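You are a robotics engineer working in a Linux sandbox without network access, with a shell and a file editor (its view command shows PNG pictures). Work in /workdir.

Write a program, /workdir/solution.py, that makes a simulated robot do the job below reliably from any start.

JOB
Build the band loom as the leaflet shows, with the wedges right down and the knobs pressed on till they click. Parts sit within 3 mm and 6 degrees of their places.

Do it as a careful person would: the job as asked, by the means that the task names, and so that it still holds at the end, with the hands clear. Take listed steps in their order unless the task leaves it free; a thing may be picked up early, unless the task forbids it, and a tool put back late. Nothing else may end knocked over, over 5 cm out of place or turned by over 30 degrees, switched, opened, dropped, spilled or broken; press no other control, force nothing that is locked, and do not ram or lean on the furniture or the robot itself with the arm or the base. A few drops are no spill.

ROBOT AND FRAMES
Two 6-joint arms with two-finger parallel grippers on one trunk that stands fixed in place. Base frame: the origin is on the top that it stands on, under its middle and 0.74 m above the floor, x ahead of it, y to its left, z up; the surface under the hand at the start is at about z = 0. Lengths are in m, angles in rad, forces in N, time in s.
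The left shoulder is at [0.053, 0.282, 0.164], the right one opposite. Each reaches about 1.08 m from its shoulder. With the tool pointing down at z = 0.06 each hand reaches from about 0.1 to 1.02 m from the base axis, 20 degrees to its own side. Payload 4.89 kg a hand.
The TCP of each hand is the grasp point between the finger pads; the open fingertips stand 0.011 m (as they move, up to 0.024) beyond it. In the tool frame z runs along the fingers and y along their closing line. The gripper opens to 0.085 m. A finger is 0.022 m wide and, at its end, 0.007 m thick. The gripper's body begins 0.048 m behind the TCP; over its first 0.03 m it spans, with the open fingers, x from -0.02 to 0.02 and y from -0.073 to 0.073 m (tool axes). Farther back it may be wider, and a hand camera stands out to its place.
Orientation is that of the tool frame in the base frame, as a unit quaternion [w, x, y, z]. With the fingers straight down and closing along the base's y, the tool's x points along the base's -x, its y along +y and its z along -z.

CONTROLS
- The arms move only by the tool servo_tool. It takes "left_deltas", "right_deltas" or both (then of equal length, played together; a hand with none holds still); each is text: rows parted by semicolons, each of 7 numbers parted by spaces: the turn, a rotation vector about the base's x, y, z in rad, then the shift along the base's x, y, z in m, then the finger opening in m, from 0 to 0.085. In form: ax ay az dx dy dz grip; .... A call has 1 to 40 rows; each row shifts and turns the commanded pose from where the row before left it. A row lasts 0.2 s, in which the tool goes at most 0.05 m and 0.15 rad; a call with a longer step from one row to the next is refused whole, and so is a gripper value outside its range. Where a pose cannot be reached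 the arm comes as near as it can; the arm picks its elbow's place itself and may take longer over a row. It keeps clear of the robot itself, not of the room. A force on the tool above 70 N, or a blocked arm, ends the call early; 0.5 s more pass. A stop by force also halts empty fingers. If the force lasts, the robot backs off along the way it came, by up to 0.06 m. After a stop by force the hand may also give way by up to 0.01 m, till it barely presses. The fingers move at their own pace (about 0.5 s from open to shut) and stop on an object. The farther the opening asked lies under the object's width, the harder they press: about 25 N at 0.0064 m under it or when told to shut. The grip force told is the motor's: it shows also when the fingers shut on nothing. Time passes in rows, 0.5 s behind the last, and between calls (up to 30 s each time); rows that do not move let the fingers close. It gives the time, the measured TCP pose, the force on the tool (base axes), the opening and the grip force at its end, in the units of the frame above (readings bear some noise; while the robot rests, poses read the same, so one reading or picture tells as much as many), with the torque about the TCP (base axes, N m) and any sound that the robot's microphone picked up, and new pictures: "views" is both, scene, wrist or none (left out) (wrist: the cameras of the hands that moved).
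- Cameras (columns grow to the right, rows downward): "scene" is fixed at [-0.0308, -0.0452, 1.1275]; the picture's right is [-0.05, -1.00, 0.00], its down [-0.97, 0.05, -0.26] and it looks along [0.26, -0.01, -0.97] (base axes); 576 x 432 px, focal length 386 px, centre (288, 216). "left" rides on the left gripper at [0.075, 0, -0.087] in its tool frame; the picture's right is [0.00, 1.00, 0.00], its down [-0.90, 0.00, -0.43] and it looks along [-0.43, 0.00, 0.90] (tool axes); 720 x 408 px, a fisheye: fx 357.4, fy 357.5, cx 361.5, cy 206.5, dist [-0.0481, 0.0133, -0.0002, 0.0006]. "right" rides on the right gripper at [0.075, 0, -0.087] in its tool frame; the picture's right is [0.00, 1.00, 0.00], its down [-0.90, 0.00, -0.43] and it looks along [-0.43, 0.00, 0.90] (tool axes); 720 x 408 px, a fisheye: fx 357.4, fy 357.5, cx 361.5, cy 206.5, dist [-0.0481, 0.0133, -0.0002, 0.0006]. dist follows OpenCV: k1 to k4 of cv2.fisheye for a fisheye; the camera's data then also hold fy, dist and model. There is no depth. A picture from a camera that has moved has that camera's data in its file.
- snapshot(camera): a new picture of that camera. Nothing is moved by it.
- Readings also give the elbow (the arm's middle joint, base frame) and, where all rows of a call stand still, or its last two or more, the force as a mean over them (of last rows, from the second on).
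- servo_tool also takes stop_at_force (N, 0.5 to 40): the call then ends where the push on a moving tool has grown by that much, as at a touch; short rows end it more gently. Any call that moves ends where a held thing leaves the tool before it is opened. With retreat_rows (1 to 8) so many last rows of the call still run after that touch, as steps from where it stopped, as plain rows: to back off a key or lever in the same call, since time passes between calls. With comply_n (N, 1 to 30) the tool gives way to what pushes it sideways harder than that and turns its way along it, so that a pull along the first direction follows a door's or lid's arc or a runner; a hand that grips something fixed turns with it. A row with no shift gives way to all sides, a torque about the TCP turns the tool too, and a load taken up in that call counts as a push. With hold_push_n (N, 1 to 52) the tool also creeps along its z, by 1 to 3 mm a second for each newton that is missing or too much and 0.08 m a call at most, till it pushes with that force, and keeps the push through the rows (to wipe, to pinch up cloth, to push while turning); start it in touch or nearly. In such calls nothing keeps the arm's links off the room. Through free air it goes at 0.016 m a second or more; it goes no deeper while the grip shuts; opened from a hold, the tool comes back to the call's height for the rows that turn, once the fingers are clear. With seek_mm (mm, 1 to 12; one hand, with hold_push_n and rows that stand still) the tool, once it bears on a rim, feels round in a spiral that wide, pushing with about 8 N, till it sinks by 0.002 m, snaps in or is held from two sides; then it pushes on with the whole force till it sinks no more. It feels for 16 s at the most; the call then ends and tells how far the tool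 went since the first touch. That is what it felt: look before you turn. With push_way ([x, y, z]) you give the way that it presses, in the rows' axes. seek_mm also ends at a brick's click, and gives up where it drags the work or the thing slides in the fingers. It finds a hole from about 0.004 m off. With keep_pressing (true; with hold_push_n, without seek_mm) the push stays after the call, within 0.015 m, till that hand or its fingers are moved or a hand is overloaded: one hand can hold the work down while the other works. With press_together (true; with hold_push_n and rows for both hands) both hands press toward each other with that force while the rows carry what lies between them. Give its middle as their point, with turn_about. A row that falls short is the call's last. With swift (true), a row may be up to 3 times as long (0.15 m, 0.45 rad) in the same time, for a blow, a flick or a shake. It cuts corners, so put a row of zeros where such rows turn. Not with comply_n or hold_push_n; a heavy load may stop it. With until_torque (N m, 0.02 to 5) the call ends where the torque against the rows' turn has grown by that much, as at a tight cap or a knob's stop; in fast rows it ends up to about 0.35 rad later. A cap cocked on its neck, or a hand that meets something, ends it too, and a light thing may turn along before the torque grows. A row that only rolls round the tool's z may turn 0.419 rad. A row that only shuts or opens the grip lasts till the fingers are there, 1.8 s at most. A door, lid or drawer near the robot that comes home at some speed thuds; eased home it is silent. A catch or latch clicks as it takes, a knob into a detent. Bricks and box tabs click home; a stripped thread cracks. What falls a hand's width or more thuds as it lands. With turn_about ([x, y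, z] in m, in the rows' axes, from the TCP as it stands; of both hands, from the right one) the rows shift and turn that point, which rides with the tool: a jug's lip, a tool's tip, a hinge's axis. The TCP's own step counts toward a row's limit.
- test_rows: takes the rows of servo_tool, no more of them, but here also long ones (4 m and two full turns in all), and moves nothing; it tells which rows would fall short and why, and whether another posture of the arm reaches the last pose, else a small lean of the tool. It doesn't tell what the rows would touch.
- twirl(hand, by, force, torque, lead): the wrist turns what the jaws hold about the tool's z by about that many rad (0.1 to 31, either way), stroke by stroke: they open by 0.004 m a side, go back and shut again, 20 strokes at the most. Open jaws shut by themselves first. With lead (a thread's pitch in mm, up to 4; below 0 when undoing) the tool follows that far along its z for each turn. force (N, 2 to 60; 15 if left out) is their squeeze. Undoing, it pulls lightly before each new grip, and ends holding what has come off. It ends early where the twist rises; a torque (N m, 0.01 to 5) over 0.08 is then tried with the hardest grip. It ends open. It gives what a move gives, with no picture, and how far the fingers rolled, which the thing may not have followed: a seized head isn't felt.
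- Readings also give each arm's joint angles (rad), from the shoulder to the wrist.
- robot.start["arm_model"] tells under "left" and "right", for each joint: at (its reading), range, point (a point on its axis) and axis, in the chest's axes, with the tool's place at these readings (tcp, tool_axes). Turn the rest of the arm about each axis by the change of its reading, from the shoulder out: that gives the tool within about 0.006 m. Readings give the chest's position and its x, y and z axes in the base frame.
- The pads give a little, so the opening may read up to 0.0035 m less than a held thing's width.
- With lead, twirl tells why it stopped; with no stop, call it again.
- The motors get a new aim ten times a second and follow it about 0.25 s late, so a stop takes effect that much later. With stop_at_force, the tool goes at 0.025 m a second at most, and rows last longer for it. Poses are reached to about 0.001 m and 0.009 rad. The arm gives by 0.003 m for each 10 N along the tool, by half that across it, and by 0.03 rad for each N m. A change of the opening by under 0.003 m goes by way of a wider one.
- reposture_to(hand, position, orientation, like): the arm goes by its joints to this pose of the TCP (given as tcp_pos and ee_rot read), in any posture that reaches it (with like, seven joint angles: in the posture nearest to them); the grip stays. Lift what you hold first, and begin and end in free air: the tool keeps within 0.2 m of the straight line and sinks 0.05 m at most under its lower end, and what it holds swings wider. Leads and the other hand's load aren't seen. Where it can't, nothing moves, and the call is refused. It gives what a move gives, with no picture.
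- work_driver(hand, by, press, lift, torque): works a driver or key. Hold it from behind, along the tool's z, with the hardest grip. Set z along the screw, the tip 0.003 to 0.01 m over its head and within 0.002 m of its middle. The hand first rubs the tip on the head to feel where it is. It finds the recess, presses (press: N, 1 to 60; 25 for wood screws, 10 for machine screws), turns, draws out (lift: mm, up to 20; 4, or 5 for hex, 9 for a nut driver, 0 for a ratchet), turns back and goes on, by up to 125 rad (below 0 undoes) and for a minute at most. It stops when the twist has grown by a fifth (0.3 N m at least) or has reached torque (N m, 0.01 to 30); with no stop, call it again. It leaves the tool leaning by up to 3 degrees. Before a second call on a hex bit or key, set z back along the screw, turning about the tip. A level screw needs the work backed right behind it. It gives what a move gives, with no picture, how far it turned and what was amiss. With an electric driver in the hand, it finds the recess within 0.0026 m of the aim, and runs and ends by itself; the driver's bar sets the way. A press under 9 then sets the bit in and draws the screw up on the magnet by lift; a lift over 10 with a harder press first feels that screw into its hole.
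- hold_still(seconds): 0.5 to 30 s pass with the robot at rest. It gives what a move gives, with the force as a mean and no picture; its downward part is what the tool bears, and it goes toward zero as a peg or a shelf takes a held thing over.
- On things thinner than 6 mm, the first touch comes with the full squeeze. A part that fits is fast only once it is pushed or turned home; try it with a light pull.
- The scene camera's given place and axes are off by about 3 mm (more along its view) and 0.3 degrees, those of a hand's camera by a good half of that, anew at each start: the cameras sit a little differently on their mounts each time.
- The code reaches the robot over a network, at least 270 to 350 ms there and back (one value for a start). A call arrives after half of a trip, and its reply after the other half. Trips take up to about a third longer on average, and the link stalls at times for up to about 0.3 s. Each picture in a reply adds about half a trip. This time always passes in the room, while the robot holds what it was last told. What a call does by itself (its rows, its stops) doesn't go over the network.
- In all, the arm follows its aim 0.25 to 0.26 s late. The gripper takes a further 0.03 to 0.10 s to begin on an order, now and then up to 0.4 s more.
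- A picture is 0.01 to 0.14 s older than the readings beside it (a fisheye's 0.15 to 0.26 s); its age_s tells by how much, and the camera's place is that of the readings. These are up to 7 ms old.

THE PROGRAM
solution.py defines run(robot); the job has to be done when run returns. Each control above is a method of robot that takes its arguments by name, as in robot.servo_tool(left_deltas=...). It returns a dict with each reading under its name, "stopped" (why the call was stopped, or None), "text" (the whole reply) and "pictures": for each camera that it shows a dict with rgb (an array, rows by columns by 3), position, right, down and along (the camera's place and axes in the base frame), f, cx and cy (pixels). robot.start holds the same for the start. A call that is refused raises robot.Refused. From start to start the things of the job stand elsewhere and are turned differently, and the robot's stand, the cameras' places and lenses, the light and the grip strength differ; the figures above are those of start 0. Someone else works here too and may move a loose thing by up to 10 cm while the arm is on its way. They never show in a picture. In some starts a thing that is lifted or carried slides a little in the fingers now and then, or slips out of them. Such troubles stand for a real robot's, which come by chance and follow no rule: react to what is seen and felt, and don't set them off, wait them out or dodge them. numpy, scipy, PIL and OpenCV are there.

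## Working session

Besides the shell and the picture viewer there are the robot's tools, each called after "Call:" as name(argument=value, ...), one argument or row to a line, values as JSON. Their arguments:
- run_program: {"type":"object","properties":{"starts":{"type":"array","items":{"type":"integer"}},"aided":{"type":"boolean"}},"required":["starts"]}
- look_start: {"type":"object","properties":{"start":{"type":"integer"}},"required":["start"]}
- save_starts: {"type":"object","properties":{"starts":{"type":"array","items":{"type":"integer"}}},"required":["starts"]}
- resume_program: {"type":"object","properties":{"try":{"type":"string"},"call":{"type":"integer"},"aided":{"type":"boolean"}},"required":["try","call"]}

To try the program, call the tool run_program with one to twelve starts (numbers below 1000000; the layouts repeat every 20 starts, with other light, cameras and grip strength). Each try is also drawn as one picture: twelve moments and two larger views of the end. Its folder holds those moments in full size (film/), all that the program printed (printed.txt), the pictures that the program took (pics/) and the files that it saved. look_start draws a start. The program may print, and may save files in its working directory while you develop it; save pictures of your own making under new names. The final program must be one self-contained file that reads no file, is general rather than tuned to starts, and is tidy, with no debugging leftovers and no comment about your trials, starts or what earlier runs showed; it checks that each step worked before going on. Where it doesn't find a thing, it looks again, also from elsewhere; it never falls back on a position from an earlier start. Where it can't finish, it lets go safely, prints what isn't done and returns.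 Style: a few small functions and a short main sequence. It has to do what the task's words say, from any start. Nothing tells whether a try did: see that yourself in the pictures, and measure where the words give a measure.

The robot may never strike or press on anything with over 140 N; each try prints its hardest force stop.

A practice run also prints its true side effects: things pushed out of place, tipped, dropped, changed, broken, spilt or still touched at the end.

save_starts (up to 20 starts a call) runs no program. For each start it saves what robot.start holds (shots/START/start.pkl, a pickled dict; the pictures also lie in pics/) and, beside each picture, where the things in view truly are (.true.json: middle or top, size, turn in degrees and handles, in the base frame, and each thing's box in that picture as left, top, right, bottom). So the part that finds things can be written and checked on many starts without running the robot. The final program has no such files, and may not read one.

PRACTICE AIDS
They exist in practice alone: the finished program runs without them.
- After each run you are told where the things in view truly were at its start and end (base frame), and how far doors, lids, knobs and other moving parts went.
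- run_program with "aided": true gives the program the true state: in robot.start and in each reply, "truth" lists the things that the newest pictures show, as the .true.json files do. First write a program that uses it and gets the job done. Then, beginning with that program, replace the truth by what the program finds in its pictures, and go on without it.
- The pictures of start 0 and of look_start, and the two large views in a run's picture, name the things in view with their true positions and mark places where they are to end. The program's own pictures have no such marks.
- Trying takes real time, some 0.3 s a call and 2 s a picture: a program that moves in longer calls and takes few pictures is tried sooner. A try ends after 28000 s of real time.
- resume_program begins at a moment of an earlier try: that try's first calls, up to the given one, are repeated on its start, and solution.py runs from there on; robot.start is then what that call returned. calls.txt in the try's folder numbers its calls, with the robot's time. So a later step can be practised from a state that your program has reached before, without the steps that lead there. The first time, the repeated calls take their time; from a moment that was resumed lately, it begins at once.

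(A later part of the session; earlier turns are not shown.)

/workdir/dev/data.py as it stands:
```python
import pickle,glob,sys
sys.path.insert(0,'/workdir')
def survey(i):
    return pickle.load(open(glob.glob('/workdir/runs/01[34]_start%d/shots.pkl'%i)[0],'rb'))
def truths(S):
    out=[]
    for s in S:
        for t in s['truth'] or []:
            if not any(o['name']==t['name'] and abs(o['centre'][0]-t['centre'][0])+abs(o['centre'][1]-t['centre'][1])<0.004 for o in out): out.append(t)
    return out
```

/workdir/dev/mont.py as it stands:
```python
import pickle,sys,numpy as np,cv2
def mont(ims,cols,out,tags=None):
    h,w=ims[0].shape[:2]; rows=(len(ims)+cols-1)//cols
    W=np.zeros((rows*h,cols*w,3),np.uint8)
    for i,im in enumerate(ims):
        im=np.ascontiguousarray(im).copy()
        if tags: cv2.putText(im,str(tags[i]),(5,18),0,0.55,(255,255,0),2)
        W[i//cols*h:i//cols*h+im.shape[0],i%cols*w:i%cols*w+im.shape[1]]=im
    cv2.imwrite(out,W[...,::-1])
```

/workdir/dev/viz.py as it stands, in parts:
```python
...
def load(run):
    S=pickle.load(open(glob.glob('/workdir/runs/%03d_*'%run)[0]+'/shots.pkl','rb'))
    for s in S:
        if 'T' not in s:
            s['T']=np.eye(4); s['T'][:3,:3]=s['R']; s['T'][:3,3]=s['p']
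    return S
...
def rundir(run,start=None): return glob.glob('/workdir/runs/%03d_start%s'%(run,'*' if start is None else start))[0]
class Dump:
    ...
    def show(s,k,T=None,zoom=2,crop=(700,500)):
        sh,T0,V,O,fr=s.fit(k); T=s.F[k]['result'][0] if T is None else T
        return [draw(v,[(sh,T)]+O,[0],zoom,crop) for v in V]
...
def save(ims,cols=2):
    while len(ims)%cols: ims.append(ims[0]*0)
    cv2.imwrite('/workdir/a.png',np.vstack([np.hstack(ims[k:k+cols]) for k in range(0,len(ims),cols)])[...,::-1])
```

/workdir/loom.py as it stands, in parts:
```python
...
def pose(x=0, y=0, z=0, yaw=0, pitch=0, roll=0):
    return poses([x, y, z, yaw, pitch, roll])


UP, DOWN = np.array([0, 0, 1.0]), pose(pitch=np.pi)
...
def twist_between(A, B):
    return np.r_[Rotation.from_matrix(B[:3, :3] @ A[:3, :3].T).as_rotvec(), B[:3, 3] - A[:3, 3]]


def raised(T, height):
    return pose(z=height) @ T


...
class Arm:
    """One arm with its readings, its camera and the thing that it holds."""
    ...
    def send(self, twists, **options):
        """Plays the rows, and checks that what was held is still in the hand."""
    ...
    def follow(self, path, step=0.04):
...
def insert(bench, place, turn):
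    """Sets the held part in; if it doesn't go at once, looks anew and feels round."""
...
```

```bash
cd /workdir && grep -v "fit#.* locate\|  search" runs/021_start40/log.txt | cut -c1-130 | head -150
```

```text
[36] calibrate ['0.1 1.0 -2.9 | -0.2 -0.1 4.2', '1.5 2.7 -0.8 | -1.1 -0.2 -0.4'] err -0 1 1
[36] site -4 35 4
[36] PICK base right at 290 -59 1 lean 0 cost 0.0 t=129 cpu=74
[38]     fit#1 pick base v15 q0.42 n243 d -0.8 0.3 0.1 / -0.1 -0.1 -0.0 err 0 2 2
[40]     push 40 left 0.1 f 0.3 -0.7 1.0
[41]     grip 0 -> 0.1
[41] SAY Trouble: the grip missed the base.
[42]     grip 46 -> 45.6
[49] site 55 63 1
[49] PICK base left at 192 -80 1 lean 0 cost 0.5 t=195 cpu=116
[52]     fit#3 pick base v19 q0.59 n270 d 0.5 0.3 0.1 / -0.2 0.2 -0.1 err 0 0 1
[54]     push 40 left 0.4 f 0.5 0.6 -0.1
[55]     grip 0 -> 30.0
[57]     grip 46 -> 45.6
[59]     fit#4 make_r base v20 q0.57 n284 d -0.6 0.4 0.2 / -0.0 -0.0 0.2 err -0 0 1
[59] PICK side left at 296 105 1 lean 0 cost 1.1 t=252 cpu=117
[61]     fit#5 pick side v21 q0.70 n240 d -0.2 -0.5 0.1 / -0.3 0.0 0.1 err 0 1 1
[63]     push 40 left 1.1 f -0.4 0.0 0.7
[64]     grip 0 -> 13.7
[65]   insert -72 0 0
[66]     fit#6 loom_f base v22 q0.61 n457 d -0.5 -0.2 0.0 / -0.0 -0.0 0.2 err -0 1 1
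[68]       ! stopped in row 7 (left hand): the force on the tool changed  []
[68]     push 14 left 6.1 f -0.6 0.0 -1.4
[70]     settle -5.1 1.4 1.9 0.3 0.5 0.0
[71]     push 44 left 1.0 f 0.6 0.0 -2.2
[72]     grip 36 -> 36.4
[74]     fit#7 mount base v23 q0.37 n463 d 2.7 0.8 0.0 / -0.0 -0.0 0.7 err 7 32 1
[74]     fit#8 sits side v23 q0.72 n186 d 1.3 2.5 0.6 / -0.4 0.1 -0.9 err -0 1 2
[74]   sits side True 2.9 1.0
[74] PICK side right at 335 -229 1 lean 0 cost 0.8 t=283 cpu=120
[77]     fit#9 pick side v24 q0.64 n241 d -0.0 0.6 0.2 / -0.0 -0.1 0.1 err 0 1 1
[79]     push 40 left 0.8 f -0.4 -0.5 -0.1
[80]     grip 0 -> 13.9
[81]   insert 72 0 0
[82]     fit#10 loom_f base v25 q0.41 n361 d 2.2 -5.0 0.0 / 0.0 0.0 -4.6 err 4 14 1
[84]       ! stopped in row 5 (right hand): the force on the tool changed []
[84]     push 14 left 7.8 f 0.5 -0.3 0.1
[91]     settle 5.8 -8.2 3.2 0.9 0.9 0.2
[92]     push 46 left 2.2 f -0.1 1.0 -1.0
[93]     grip 36 -> 36.6
[95]     fit#11 mount base v26 q0.56 n339 d -4.9 -0.6 0.1 / 0.0 0.0 -0.7 err 0 2 2
[95]     fit#12 sits side v26 q0.56 n184 d -0.6 -3.0 1.1 / -0.2 0.1 0.4 err -0 1 2
[95]   sits side False 3.3 0.4
[95] SAY Trouble: the side does not sit in its place.
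[101] PICK side right at 219 -88 2 lean 0 cost 1.0 t=343 cpu=124
[103]     fit#15 pick side v30 q0.62 n185 d -0.4 0.2 0.1 / 0.0 0.1 0.0 err 0 1 2
[105]     push 40 left -1.1 f 0.3 0.3 -0.9
[106]     grip 0 -> 13.8
[108]   insert 72 0 0
[109]     fit#16 loom_f base v31 q0.53 n311 d 1.0 0.8 0.0 / 0.0 -0.0 0.3 err 1 2 2
[111]       ! stopped in row 7 (right hand): the force on the tool changed []
[111]     push 14 left 4.9 f -0.4 0.4 -0.2
[118]     settle 0.8 2.2 -6.4 -0.2 1.0 -0.4
[119]     push 46 left 0.3 f -1.0 -0.9 -2.2
[120]     grip 36 -> 36.4
[122]     fit#17 mount base v32 q0.37 n295 d -4.9 -0.1 0.2 / 0.0 -0.0 0.4 err -3 -10 2
[122]     fit#18 sits side v32 q0.57 n191 d -0.8 -1.1 0.0 / 0.1 -0.5 -0.1 err 1 1 2
[122]   sits side True 1.4 0.5
[122] PICK wedge left at 307 200 6 lean 0 cost 1.8 t=383 cpu=129
[125]     fit#19 pick wedge v33 q0.67 n57 d 1.0 0.1 0.1 / -0.1 0.4 -4.4 err 0 1 0
[127]     push 40 left 0.5 f -0.2 -0.2 0.7
[128]     grip 0 -> 8.2
[129]   insert -84 34 10
[130]     fit#20 loom_f base v34 q0.52 n271 d 0.8 -0.9 -0.0 / -0.0 0.0 -0.3 err -3 -9 2
[137]     settle -4.0 -3.1 -3.6 0.4 0.7 0.9
[138]       ! stopped in row 3 (left hand): the force on the tool changed  []
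[138]     push 27 left 24.4 f 0.4 -0.2 0.5
[140]     fit#21 loom_f base v35 q0.64 n308 d -2.3 0.4 -0.0 / -0.0 0.0 -1.0 err 0 1 2
[147]     settle -0.1 -3.7 1.1 0.4 -0.6 -1.3
[148]       ! stopped in row 15 (left hand): the force on the tool changed []
[148]     push 29 left 2.5 f 0.3 0.1 1.6
[149]     grip 28 -> 27.6
[151]     fit#22 mount base v36 q0.64 n313 d -0.0 -0.5 -0.1 / 0.0 -0.0 0.4 err -0 1 2
[151]     fit#23 sits wedge v36 q0.66 n39 d 0.0 0.4 0.0 / -0.0 -0.0 -0.3 err 1 0 1
[151]   sits wedge True 0.4 0.3
[151] PICK wedge left at 258 195 6 lean 0 cost 2.3 t=439 cpu=133
[153]     fit#24 pick wedge v37 q0.67 n57 d -0.7 0.9 0.1 / 0.2 -0.3 -7.7 err 1 1 0
[155]     push 40 left 0.9 f 0.0 0.0 -0.6
[156]     grip 0 -> 8.0
[157]   insert -84 -34 10
[158]     fit#25 loom_f base v38 q0.70 n287 d 0.4 0.1 -0.0 / -0.0 0.0 -0.1 err -0 1 2
[161]     settle -3.7 -1.1 1.5 0.1 0.1 0.9
[162]       ! stopped in row 3 (left hand): the force on the tool changed  []
[162]     push 27 left 25.5 f 0.3 0.4 0.8
[164]     fit#26 loom_f base v39 q0.63 n294 d -0.3 0.2 -0.0 / 0.0 -0.0 0.2 err 0 1 2
[171]     settle 4.8 1.6 -3.0 -0.1 -0.2 -1.2
[172]       ! stopped in row 4 (left hand): the force on the tool changed  []
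[172]     push 29 left 25.5 f -0.4 -0.2 0.7
[174]     fit#27 loom_f base v40 q0.68 n296 d -0.1 -0.2 -0.0 / -0.0 0.0 -0.1 err -0 1 2
[181]     settle -5.7 -0.8 5.0 0.2 -0.9 -1.0
[182]       ! stopped in row 5 (left hand): the force on the tool changed  []
[182]     push 29 left 25.6 f 0.7 1.1 1.4
[184]     fit#28 loom_f base v41 q0.69 n295 d 0.1 0.1 0.0 / 0.0 -0.0 0.0 err -0 1 2
[191]     settle -5.7 -0.8 -4.7 0.6 -0.3 0.3
[192]       ! stopped in row 4 (left hand): the force on the tool changed  []
[192]     push 28 left 25.3 f 0.4 -0.1 0.0
[194]     fit#29 loom_f base v42 q0.68 n292 d 0.0 0.2 -0.0 / 0.0 -0.0 0.0 err 0 1 2
[201]     settle 4.5 -0.4 -2.7 -0.5 0.6 -0.2
[202]       ! stopped in row 4 (left hand): the force on the tool changed  []
[202]     push 28 left 25.9 f 0.8 -0.3 1.9
[204]     fit#30 hand wedge v43 q0.38 n47 d 3.1 -0.9 -2.6 / -0.4 -1.9 -0.1 err 2 0 -0
[204]     fit#31 loom_f base v43 q0.68 n283 d 0.1 -0.1 -0.0 / -0.0 0.0 -0.0 err -0 1 2
[210]     settle -0.5 -3.9 3.0 -0.0 -0.3 0.6
[211]     push 27 left 1.0 f -0.6 -1.5 3.9
[212]     grip 28 -> 27.6
[214]     fit#32 mount base v44 q0.68 n344 d 0.0 -0.5 -0.0 / 0.0 -0.0 0.2 err -1 1 2
[214]     fit#33 sits wedge v44 q0.57 n37 d -0.2 0.3 -0.0 / 0.1 -0.0 -0.1 err 1 2 1
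[214]   sits wedge True 0.4 0.2
[214] PICK wedge left at 210 189 6 lean 0 cost 3.4 t=530 cpu=137
[216]     fit#34 pick wedge v45 q0.71 n57 d 2.2 0.1 0.1 / -0.2 0.9 -17.1 err 0 1 0
[218]     push 40 left 1.3 f 0.6 0.4 -0.3
[219]     grip 0 -> 8.3
[220]   insert 84 -34 10
[221]     fit#35 loom_f base v46 q0.63 n306 d -0.3 0.1 0.0 / 0.0 -0.0 0.1 err -0 1 2
[228]     settle 4.5 -0.4 0.7 0.3 0.5 0.0
[229]     push 28 left 2.0 f -1.6 0.1 3.6
[230]     grip 28 -> 27.8
[232]     fit#36 mount base v47 q0.60 n296 d -0.3 -0.1 0.0 / -0.0 0.0 -0.3 err -0 0 2
[232]     fit#37 sits wedge v47 q0.65 n39 d 0.2 0.3 -0.1 / 0.1 0.0 -0.0 err -1 1 2
[232]   sits wedge True 0.4 0.1
[232] PICK wedge left at 158 182 6 lean 0 cost 3.4 t=568 cpu=139
[234]     fit#38 pick wedge v48 q0.71 n47 d 0.6 -2.5 -0.1 / -0.1 0.4 -1.3 err -1 -0 0
[236]     push 40 left 0.8 f -0.2 -0.4 0.5
[237]     grip 0 -> 7.8
[238]   insert 84 34 10
[239]     fit#39 loom_f base v49 q0.56 n201 d 0.0 0.1 -0.0 / 0.0 -0.0 0.2 err -0 0 2
[246]     settle -7.4 1.4 2.0 0.3 -0.1 0.6
[247]       ! stopped in row 14 (left hand): the force on the tool changed []
[247]     push 27 left 2.5 f 0.1 0.5 0.6
[248]     grip 28 -> 27.5
[250]     fit#40 mount base v50 q0.58 n234 d -0.4 0.7 -0.0 / 0.0 -0.0 0.2 err 1 1 2
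[250]     fit#41 sits wedge v50 q0.62 n46 d -0.5 -1.2 0.1 / 0.1 -0.1 -0.2 err -0 0 2
[250]   sits wedge True 1.3 0.3
[250] PICK beam right at 326 -286 21 lean 20 cost 4.0 t=603 cpu=141
[254]     fit#42 pick beam v51 q0.42 n179 d -0.9 -0.5 -0.0 / -0.0 -0.2 0.0 err 1 1 1
[256]     push 40 left -1.0 f 0.0 -0.2 -0.2
[257]     grip 0 -> 21.7
[258]   insert 0 92 52
[259]     fit#43 loom_f base v52 q0.56 n258 d -1.2 -0.7 0.0 / 0.0 -0.0 0.2 err 0 2 2
[259]     fit#44 loom_f side v52 q0.23 n26 d -0.3 -1.5 -0.0 / -0.0 -0.0 0.4 err 0 3 2
[259]     fit#45 loom_f side v52 q0.58 n249 d 0.5 0.3 0.0 / -0.0 0.0 -0.2 err -0 1 2
[266]     settle 0.7 3.0 0.7 -0.4 -0.3 -1.3
[267]       ! stopped in row 10 (right hand): the force on the tool change []
[267]     push 30 left 15.8 f -0.4 -0.3 0.2
[269]     fit#46 loom_f base v53 q0.53 n239 d 0.2 0.0 0.0 / 0.0 -0.0 0.1 err 0 2 2
[269]     fit#47 loom_f side v53 q0.35 n32 d -0.5 -1.5 -0.0 / -0.0 -0.0 0.4 err 0 2 2
[269]     fit#48 loom_f side v53 q0.58 n265 d -0.2 0.0 0.0 / -0.0 0.0 -0.1 err 1 1 2
[276]     settle 7.1 -2.9 1.0 0.3 0.7 -0.3
[277]       ! stopped in row 15 (right hand): the force on the tool change []
[277]     push 29 left 3.0 f 0.0 -0.2 0.0
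```

```bash
cd /workdir && grep -v "fit#.* locate\|stopped in row\|grip" runs/021_start40/log.txt | cut -c1-100 | sed -n '118,215p'; cat runs/020*/printed.txt | head -30 | cut -c1-200
```

```text
[250]     fit#41 sits wedge v50 q0.62 n46 d -0.5 -1.2 0.1 / 0.1 -0.1 -0.2 err -0 0 2
[250]   sits wedge True 1.3 0.3
[250] PICK beam right at 326 -286 21 lean 20 cost 4.0 t=603 cpu=141
[254]     fit#42 pick beam v51 q0.42 n179 d -0.9 -0.5 -0.0 / -0.0 -0.2 0.0 err 1 1 1
[256]     push 40 left -1.0 f 0.0 -0.2 -0.2
[258]   insert 0 92 52
[259]     fit#43 loom_f base v52 q0.56 n258 d -1.2 -0.7 0.0 / 0.0 -0.0 0.2 err 0 2 2
[259]     fit#44 loom_f side v52 q0.23 n26 d -0.3 -1.5 -0.0 / -0.0 -0.0 0.4 err 0 3 2
[259]     fit#45 loom_f side v52 q0.58 n249 d 0.5 0.3 0.0 / -0.0 0.0 -0.2 err -0 1 2
[266]     settle 0.7 3.0 0.7 -0.4 -0.3 -1.3
[267]     push 30 left 15.8 f -0.4 -0.3 0.2
[269]     fit#46 loom_f base v53 q0.53 n239 d 0.2 0.0 0.0 / 0.0 -0.0 0.1 err 0 2 2
[269]     fit#47 loom_f side v53 q0.35 n32 d -0.5 -1.5 -0.0 / -0.0 -0.0 0.4 err 0 2 2
[269]     fit#48 loom_f side v53 q0.58 n265 d -0.2 0.0 0.0 / -0.0 0.0 -0.1 err 1 1 2
[276]     settle 7.1 -2.9 1.0 0.3 0.7 -0.3
[277]     push 29 left 3.0 f 0.0 -0.2 0.0
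[280]     fit#49 mount base v54 q0.55 n300 d -0.0 -0.0 0.0 / -0.0 0.0 -0.2 err 0 2 2
[280]     fit#50 sits beam v54 q0.49 n129 d -3.5 1.7 1.1 / 0.0 -0.3 -0.3 err 2 3 3
[280]   sits beam False 4.0 0.5
[280] SAY Trouble: the beam does not sit in its place.
[286] PICK beam right at 327 -340 21 lean 20 cost 4.1 t=685 cpu=146
[288]     fit#54 pick beam v58 q0.47 n166 d -2.4 0.2 0.1 / -0.0 -0.2 -0.6 err 2 0 1
[290]     push 40 left 0.0 f -0.8 -0.5 -0.1
[292]   insert 0 -92 52
[293]     fit#55 loom_f base v59 q0.61 n199 d -0.5 0.7 0.0 / -0.0 0.0 0.1 err 1 1 2
[293]     fit#56 loom_f side v59 q0.36 n30 d -0.5 0.8 0.0 / -0.0 -0.0 0.2 err 1 2 2
[293]     fit#57 loom_f side v59 q0.60 n240 d 1.0 0.3 -0.0 / 0.0 0.0 0.4 err 1 1 2
[296]     settle -0.8 3.9 2.0 -0.0 0.1 -0.4
[297]     push 29 left 4.2 f 0.5 -0.3 1.0
[300]     fit#58 mount base v60 q0.56 n272 d -0.2 0.3 -0.0 / -0.0 0.0 0.0 err 0 1 2
[300]     fit#59 sits beam v60 q0.46 n179 d -3.4 0.5 -1.5 / 0.0 -0.4 -0.0 err 1 3 0
[300]   sits beam False 3.8 0.4
[300] SAY Trouble: the beam does not sit in its place.
[306] PICK beam left at 158 19 52 lean 0 cost 1.6 t=745 cpu=151
[310]     fit#62 pick beam v64 q0.55 n219 d 2.2 0.4 -0.2 / 0.0 0.7 -0.2 err -0 -0 -0
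[312]     push 40 left 0.2 f 0.4 0.7 0.2
[315]   insert 0 -92 52
[316]     fit#63 loom_f base v65 q0.61 n265 d 1.6 0.5 0.0 / -0.0 0.0 -0.2 err -0 -1 2
[316]     fit#64 loom_f side v65 q0.70 n137 d -0.1 0.3 -0.0 / -0.0 -0.0 0.4 err 0 -0 2
[316]     fit#65 loom_f side v65 q0.60 n58 d 0.3 0.7 -0.0 / 0.0 0.0 0.1 err 0 1 2
[323]     settle -0.0 0.0 0.4 -0.7 0.0 0.8
[324]     push 28 left 3.2 f -0.5 0.3 1.1
[327]     fit#66 mount base v66 q0.71 n297 d -0.9 -0.2 0.1 / 0.0 -0.0 0.1 err 0 0 2
[327]     fit#67 sits beam v66 q0.58 n222 d -0.3 0.4 -2.2 / -0.0 1.0 0.2 err -1 0 -0
[327]   sits beam True 2.3 1.0
[327] PICK knob left at 442 8 9 lean 45 cost 9.1 t=792 cpu=154
[329]     fit#68 pick knob v67 q0.46 n93 d -0.1 0.1 1.7 / -0.0 -0.0 0.0 err 1 -0 1
[331]     push 40 left -1.2 f 0.5 -0.9 0.3
[333]   insert 93 92 52
[334]     fit#69 hand knob v68 q0.47 n92 d -0.9 0.4 1.5 / 0.1 -1.4 0.1 err -0 0 2
[334]     fit#70 loom_f base v68 q0.45 n164 d 2.6 1.8 -0.0 / -0.0 0.0 -0.3 err 1 -3 2
[334]     fit#71 loom_f side v68 q0.21 n47 d 0.1 0.1 -0.0 / 0.0 0.0 -0.0 err 3 -2 2
[334]     fit#72 loom_f side v68 q0.56 n261 d -1.2 0.7 0.0 / -0.0 -0.0 -0.2 err 0 -0 2
[335]     settle 4.6 1.4 -2.6 0.1 0.5 0.3
[336]     push 9 left -0.1 f -1.2 -1.8 2.5
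[337]     fit#73 finds_ base v69 q0.47 n149 d -1.1 -0.6 -0.0 / 0.0 -0.0 0.3 err 1 -2 2
[337]     stub True
[338]     push 12 left 0.4 f -0.8 -2.6 3.3
[341]     fit#74 mount base v70 q0.40 n154 d -7.5 -1.3 -0.0 / 0.0 -0.0 1.9 err 1 -1 2
[341]     fit#75 sits knob v70 q0.17 n108 d -1.6 -0.9 2.9 / -0.0 -0.1 0.0 err 24 54 48
[341]   sits knob False 0.0 0.2
[341] SAY Trouble: the knob does not sit in its place.
[348]   search knob q0.65 n332 at 286 -171 8 err 0 0 0
[348] PICK knob left at 286 -171 8 lean 45 cost 8.0 t=848 cpu=161
[350]     fit#78 pick knob v74 q0.60 n98 d -0.2 0.8 0.7 / -0.0 -0.1 0.0 err 1 1 1
[352]     push 40 left -0.2 f 0.4 0.6 -0.1
[354]   insert 93 92 52
[355]     fit#79 hand knob v75 q0.52 n91 d -0.5 0.1 2.4 / 0.0 -1.9 0.0 err -0 -1 1
[355]     fit#80 loom_f base v75 q0.52 n145 d -0.1 1.0 0.0 / 0.0 -0.0 -0.3 err 0 -1 2
[355]     fit#81 loom_f side v75 q0.33 n9 d -0.0 0.0 0.0 / 0.0 -0.0 0.0 err 1 -1 2
[355]     fit#82 loom_f side v75 q0.58 n230 d -0.9 -0.8 0.0 / -0.0 -0.0 -0.1 err -1 -0 1
[362]     settle -2.5 -0.7 -0.3 -0.3 -1.0 0.8
[363]     push 9 left 1.0 f -0.1 -2.5 2.1
[364]     fit#83 finds_ base v76 q0.47 n137 d -2.0 -1.0 0.0 / -0.0 0.0 0.5 err -0 -1 2
[364]     stub False
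[366]     fit#84 hand knob v77 q0.52 n91 d 0.4 0.0 0.2 / 0.0 -0.8 -0.0 err -1 -1 2
[366]     fit#85 loom_f base v77 q0.46 n143 d -0.1 0.4 0.0 / 0.0 -0.0 -0.0 err 0 -1 2
[366]     fit#86 loom_f side v77 q0.20 n11 d 0.0 -0.0 -0.0 / -0.0 0.0 -0.0 err 1 1 2
[366]     fit#87 loom_f side v77 q0.55 n240 d 0.1 -0.5 0.0 / 0.0 0.0 0.1 err -0 0 1
[373]     settle 4.3 -1.9 -1.7 0.2 -0.0 -0.3
[374]     push 9 left 1.9 f -1.2 -2.2 2.2
[375]     fit#88 finds_ base v78 q0.51 n147 d -0.1 0.4 0.0 / 0.0 -0.0 -0.1 err 1 -1 2
[375]     stub True
[376]     push 14 left -0.7 f 0.4 -0.6 0.7
[379]     fit#89 mount base v79 q0.40 n168 d -4.2 -0.7 0.1 / -0.0 0.0 1.1 err 1 -1 2
[379]     fit#90 sits knob v79 q0.49 n110 d 2.3 -1.6 -0.6 / -0.0 0.2 -0.4 err -1 0 2
[379]   sits knob True 2.8 0.5
[379] CLICK
[381]     push 50 left 0.3 f -1.1 0.3 -0.6
[382]       ! None ['heard: snap']
[386]     fit#91 click_ base v80 q0.46 n139 d 5.4 -0.6 0.0 / -0.0 0.0 0.4 err -1 -2 2
[386] ASIDE knob
[386] PICK knob right at 464 -135 8 lean 45 cost 4.4 t=923 cpu=167
[389]     fit#92 pick knob v81 q0.40 n98 d -0.1 0.1 1.0 / -0.0 -0.0 -0.0 err -0 2 0
[391]     push 40 left -0.6 f 0.1 0.2 -1.1
[394]     push 30 left 3.2 f -0.5 0.3 0.0
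[396] PICK knob right at 433 -92 21 lean 0 cost 5.3 t=958 cpu=168
[398]     fit#93 pick knob v82 q0.67 n120 d -1.8 2.8 -0.0 / -0.0 0.0 0.2 err 1 2 1
```

```bash
cd /workdir && rm -f a.png && OMP_NUM_THREADS=1 python3 -c "
import sys; sys.path.insert(0,'dev')
from viz import *
D=Dump(rundir(21,40))
save([D.show(k,zoom=1,crop=None)[0] for k in (6,7,10,11,17,70)],2)
"; grep -A8 "insert -\?72" runs/021_start4[68]/log.txt runs/021_start54/log.txt -h | grep -v "stopped in\|grip" | cut -c1-100 | grep "insert\|push\|mount\|settle" | head -60
```

```text
[68]   insert 72 0 0
[71]     push 14 left 6.1 f -0.5 -0.5 0.0
[72]     settle 0.1 0.8 0.0 0.1 -0.2 0.1
[73]     push 45 left 0.7 f 0.0 -0.7 -1.3
[76]     fit#11 mount base v23 q0.36 n481 d -4.3 -0.7 0.1 / 0.0 -0.0 0.1 err -5 -31 1
[122]   insert -72 0 0
[125]     push 30 left 4.0 f 0.0 -0.2 0.2
[162]   insert -72 0 0
[165]     push 14 left 5.9 f -0.4 -0.2 -0.7
[172]     settle -2.1 -4.0 -5.3 0.3 0.1 -0.3
[173]     push 45 left -1.4 f 0.7 1.4 -0.6
[176]     fit#46 mount base v53 q0.40 n326 d 1.9 -0.5 0.1 / 0.0 0.0 0.6 err 3 39 1
[216]   insert -72 0 0
[219]     push 14 left 6.3 f 0.0 0.4 -1.8
[222]     settle 0.7 -1.2 1.7 0.0 0.2 -0.1
[223]     push 45 left 0.9 f 0.9 1.9 0.2
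[226]     fit#56 mount base v64 q0.39 n314 d 0.7 0.2 -0.0 / 0.0 -0.0 -1.5 err 4 32 0
[239]   insert -72 0 0
[242]     push 14 left 5.2 f 0.0 0.1 -0.8
[249]     settle -0.0 -0.0 -2.0 -0.2 -0.5 -0.2
[250]     push 46 left -0.6 f -0.2 1.9 -1.1
[253]     fit#62 mount base v70 q0.37 n330 d 0.6 0.0 -0.0 / 0.0 0.0 -0.1 err 4 36 1
[266]   insert -72 0 0
[269]     push 14 left 5.0 f 0.5 0.9 0.7
[276]     settle -2.0 2.0 0.9 0.7 0.1 -0.2
[277]     push 45 left 1.9 f -1.0 1.6 -1.5
[280]     fit#68 mount base v76 q0.68 n336 d 4.0 -0.5 0.0 / 0.0 0.0 -0.9 err 1 -0 1
[75]   insert -72 0 0
[78]     push 14 left 5.8 f -0.9 -0.2 1.1
[80]     settle -5.4 0.2 -1.0 0.2 0.2 -0.1
[81]     push 45 left -0.9 f -0.8 0.8 -0.8
[84]     fit#12 mount base v24 q0.24 n406 d -4.0 0.4 -0.0 / -0.0 0.0 0.1 err -44 -1 1
[98]   insert -72 0 0
[101]     push 14 left 8.0 f -0.3 -0.2 -0.6
[102]     settle 1.4 -1.4 0.8 0.7 -0.0 0.3
[103]     push 46 left 0.1 f -0.6 0.1 -2.0
[106]     fit#17 mount base v30 q0.31 n424 d -1.1 -0.2 0.1 / 0.0 0.0 1.4 err -19 -1 1
[119]   insert -72 0 0
[122]     push 14 left 9.2 f 0.0 -0.2 0.7
[123]     settle -1.4 1.4 0.6 0.1 0.1 0.3
[124]     push 45 left -0.9 f -0.3 -0.2 -1.5
[127]     fit#23 mount base v36 q0.55 n458 d 5.1 2.2 0.1 / 0.0 0.0 -0.2 err 2 -1 1
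[93]   insert 72 0 0
[96]     push 14 left 5.3 f -0.5 0.6 -0.5
[98]     settle -1.5 -3.4 -0.6 0.0 -0.6 0.2
[99]     push 46 left -1.1 f -0.4 0.4 -2.3
[102]     fit#18 mount base v28 q0.58 n419 d -3.4 0.1 -0.2 / -0.0 -0.0 0.3 err -2 0 0
[108]   insert -72 0 0
[111]     push 14 left 10.3 f 0.2 0.2 -0.9
[117]     settle 0.6 -1.4 -0.9 -0.2 -0.7 -0.1
[118]     push 44 left 2.7 f -0.3 -0.2 -2.1
[121]     fit#22 mount base v31 q0.56 n287 d 1.3 -0.3 -0.1 / 0.0 0.0 -0.1 err -2 1 0
```

View /workdir/a.png

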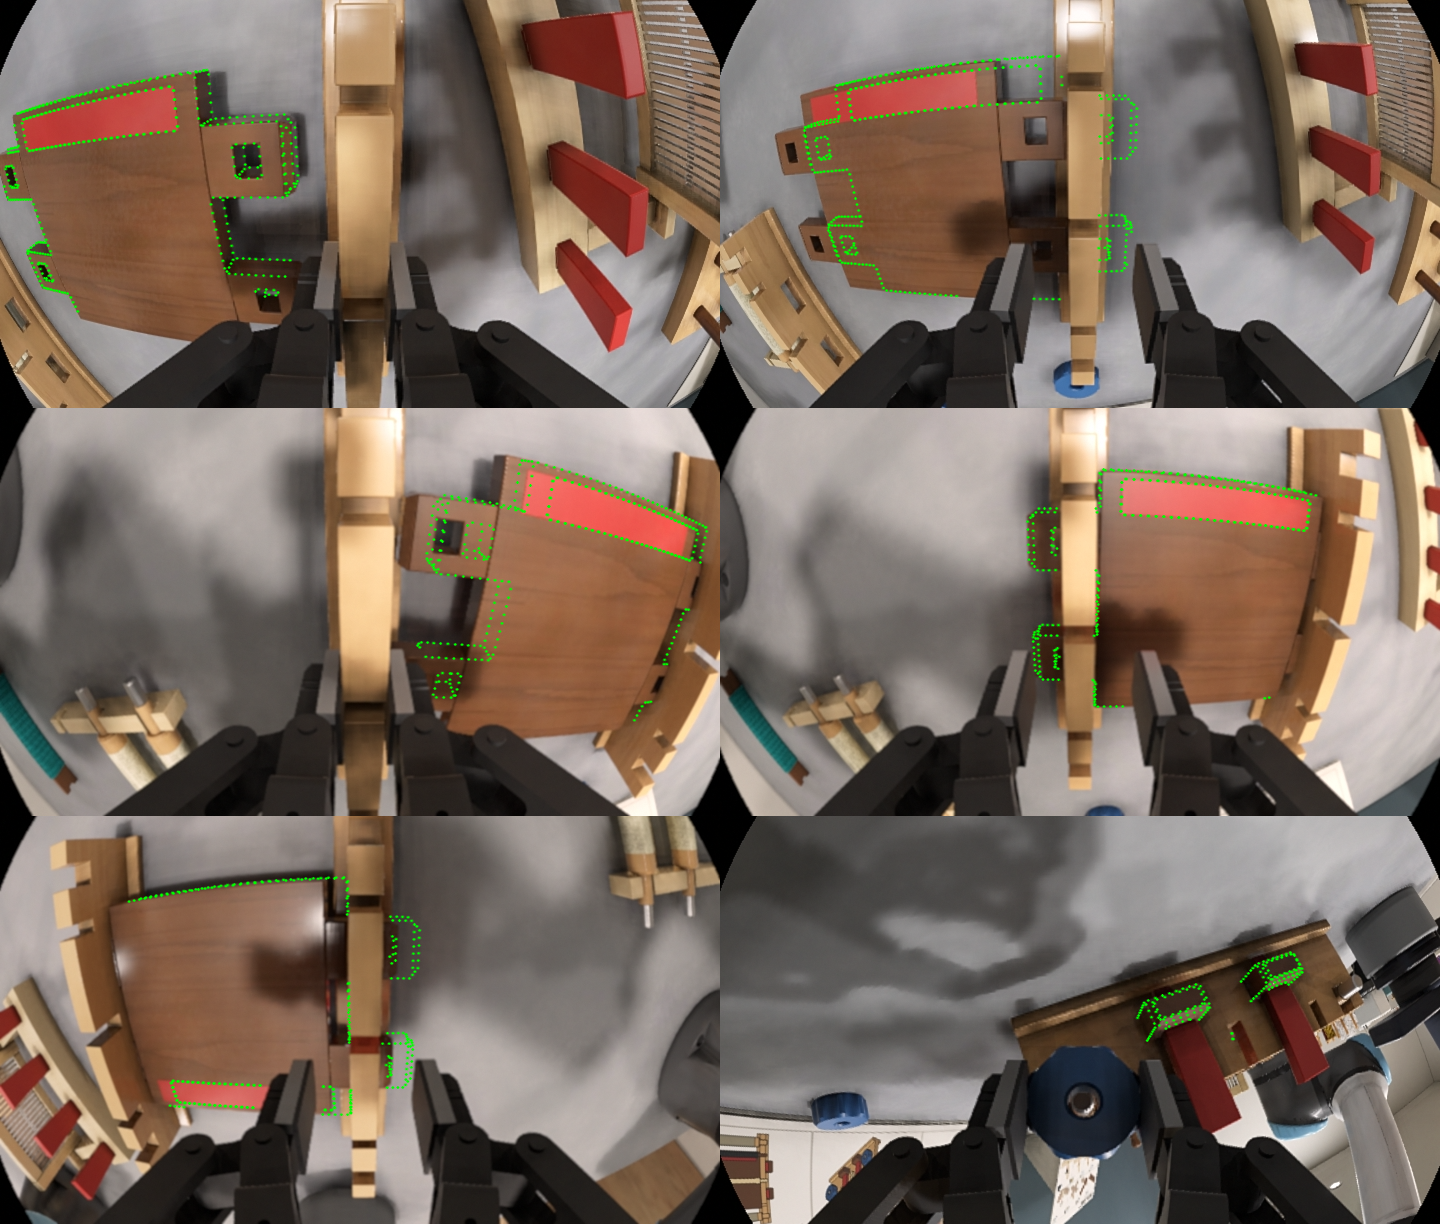

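```bash
cd /workdir && cat loom.py > solution.py && cat >> solution.py <<'E'

def run(robot):
    import pickle
    arm = Arm(robot, 'right'); out = {}
    goal = pose(0.3, -0.05, 0.16, 0.5) @ DOWN
    arm.follow([raised(arm.tool, 0.05), raised(goal, 0.1), goal])
    def series(name, twist, signs):
        T0 = arm.tool; rec = []; c = np.zeros(6)
        for s in signs:
            c = c + s * np.array(twist); r = arm.send([s * np.array(twist)])
            rec.append(np.r_[c, twist_between(T0, arm.tool), r['right_joint angles']])
        out[name] = np.array(rec)
    pat = [1] * 8 + [-1] * 16 + [1] * 8
    series('y', [0, 0, 0, 0, 0.3e-3, 0], pat)
    series('x', [0, 0, 0, 0.3e-3, 0, 0], pat)
    series('yaw', [0, 0, 2e-3, 0, 0, 0], pat)
    series('z', [0, 0, 0, 0, 0, -2e-3], [1] * 10 + [-1] * 10 + [1] * 6)
    pickle.dump(out, open('h.pkl', 'wb'))
E
```

```text
(no output)
```

Call:
run_program(
  starts=[0],
  aided=true,
)

```text
start 0: the program ran to its end; ended at 124 s after 123 calls; force stops 0; side effects: none; picture: runs/022_start0/film.png
truly, at the start (base frame, m): loom base middle [0.29, -0.06, 0.016], turned -102.0 degrees; loom side middle [0.296, 0.104, 0.033], turned -99.0 degrees; loom side middle [0.335, -0.229, 0.033], turned -88.0 degrees; loom wedge middle [0.159, 0.182, 0.045], turned -83.0 degrees; loom wedge middle [0.208, 0.188, 0.045], turned -83.0 degrees; loom wedge middle [0.258, 0.194, 0.045], turned -83.0 degrees; loom wedge middle [0.308, 0.2, 0.045], turned -83.0 degrees; heddle middle [0.225, 0.26, 0.05], turned 7.0 degrees; loom beam middle [0.318, -0.287, 0.02], turned -89.0 degrees; loom beam middle [0.319, -0.342, 0.02], turned -89.0 degrees; stick shuttle middle [0.269, -0.504, 0.014], turned 4.0 degrees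; beam knob middle [0.441, 0.007, 0.008], turned -9.0 degrees; beam knob middle [0.463, -0.137, 0.008], turned -81.0 degrees; loom leaflet middle [0.599, -0.07, 0.133], turned -90.0 degrees; beam holder middle [0.327, -0.339, 0.013], turned -89.0 degrees; yarn peg middle [0.43, 0.38, 0.058], turned -90.0 degrees
truly, at the end (base frame, m): loom base middle [0.29, -0.06, 0.016], turned -102.0 degrees; loom side middle [0.296, 0.104, 0.033], turned -99.0 degrees; loom side middle [0.335, -0.229, 0.033], turned -88.0 degrees; loom wedge middle [0.159, 0.182, 0.045], turned -83.0 degrees; loom wedge middle [0.208, 0.188, 0.045], turned -83.0 degrees; loom wedge middle [0.258, 0.194, 0.045], turned -83.0 degrees; loom wedge middle [0.308, 0.2, 0.045], turned -83.0 degrees; heddle middle [0.225, 0.26, 0.05], turned 7.0 degrees; loom beam middle [0.318, -0.287, 0.02], turned -89.0 degrees; loom beam middle [0.319, -0.342, 0.02], turned -89.0 degrees; stick shuttle middle [0.269, -0.504, 0.014], turned 4.0 degrees; beam knob middle [0.441, 0.007, 0.008], turned -9.0 degrees; beam knob middle [0.463, -0.137, 0.008], turned -81.0 degrees; wedge holder middle [0.229, 0.228, 0.014], turned -83.0 degrees; loom leaflet middle [0.599, -0.07, 0.133], turned -90.0 degrees; beam holder middle [0.327, -0.339, 0.013], turned -89.0 degrees
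```

```bash
cd /workdir && rm -f a.png && python3 - <<'E'
import pickle,glob,numpy as np,cv2
o=pickle.load(open(glob.glob('runs/022*/h.pkl')[0],'rb'))
rows=[]
for k,a in o.items():
    ims=[]
    for name,sl,sc in (('rot',slice(0,3),8),('pos',slice(3,6),50),('joint',None,8)):
        im=np.full((300,520,3),255,np.uint8); cv2.line(im,(0,150),(520,150),(200,200,200))
        if sl: c=a[:,:6][:,sl]*1000; m=a[:,6:12][:,sl]*1000
        else: m=(a[:,12:]-a[0,12:])*1000; c=m*0
        if k=='z' and sl and name=='pos': m=m-c; c=c*0
        cols=[(0,0,255),(0,160,0),(255,0,0),(0,200,200),(200,0,200),(0,0,0),(200,200,0)]
        for j in range(m.shape[1]):
            for v,t in ((c[:,j],1),(m[:,j],2)):
                cv2.polylines(im,[np.c_[np.arange(len(v))*16+5,150-v*sc].astype(np.int32)],False,cols[j],t)
        cv2.putText(im,k+' '+name+' %d px/unit'%sc,(5,15),0,.5,(0,0,0)); ims.append(im)
    rows.append(np.hstack(ims))
cv2.imwrite('a.png',np.vstack(rows))
E
```

```text
(no output)
```

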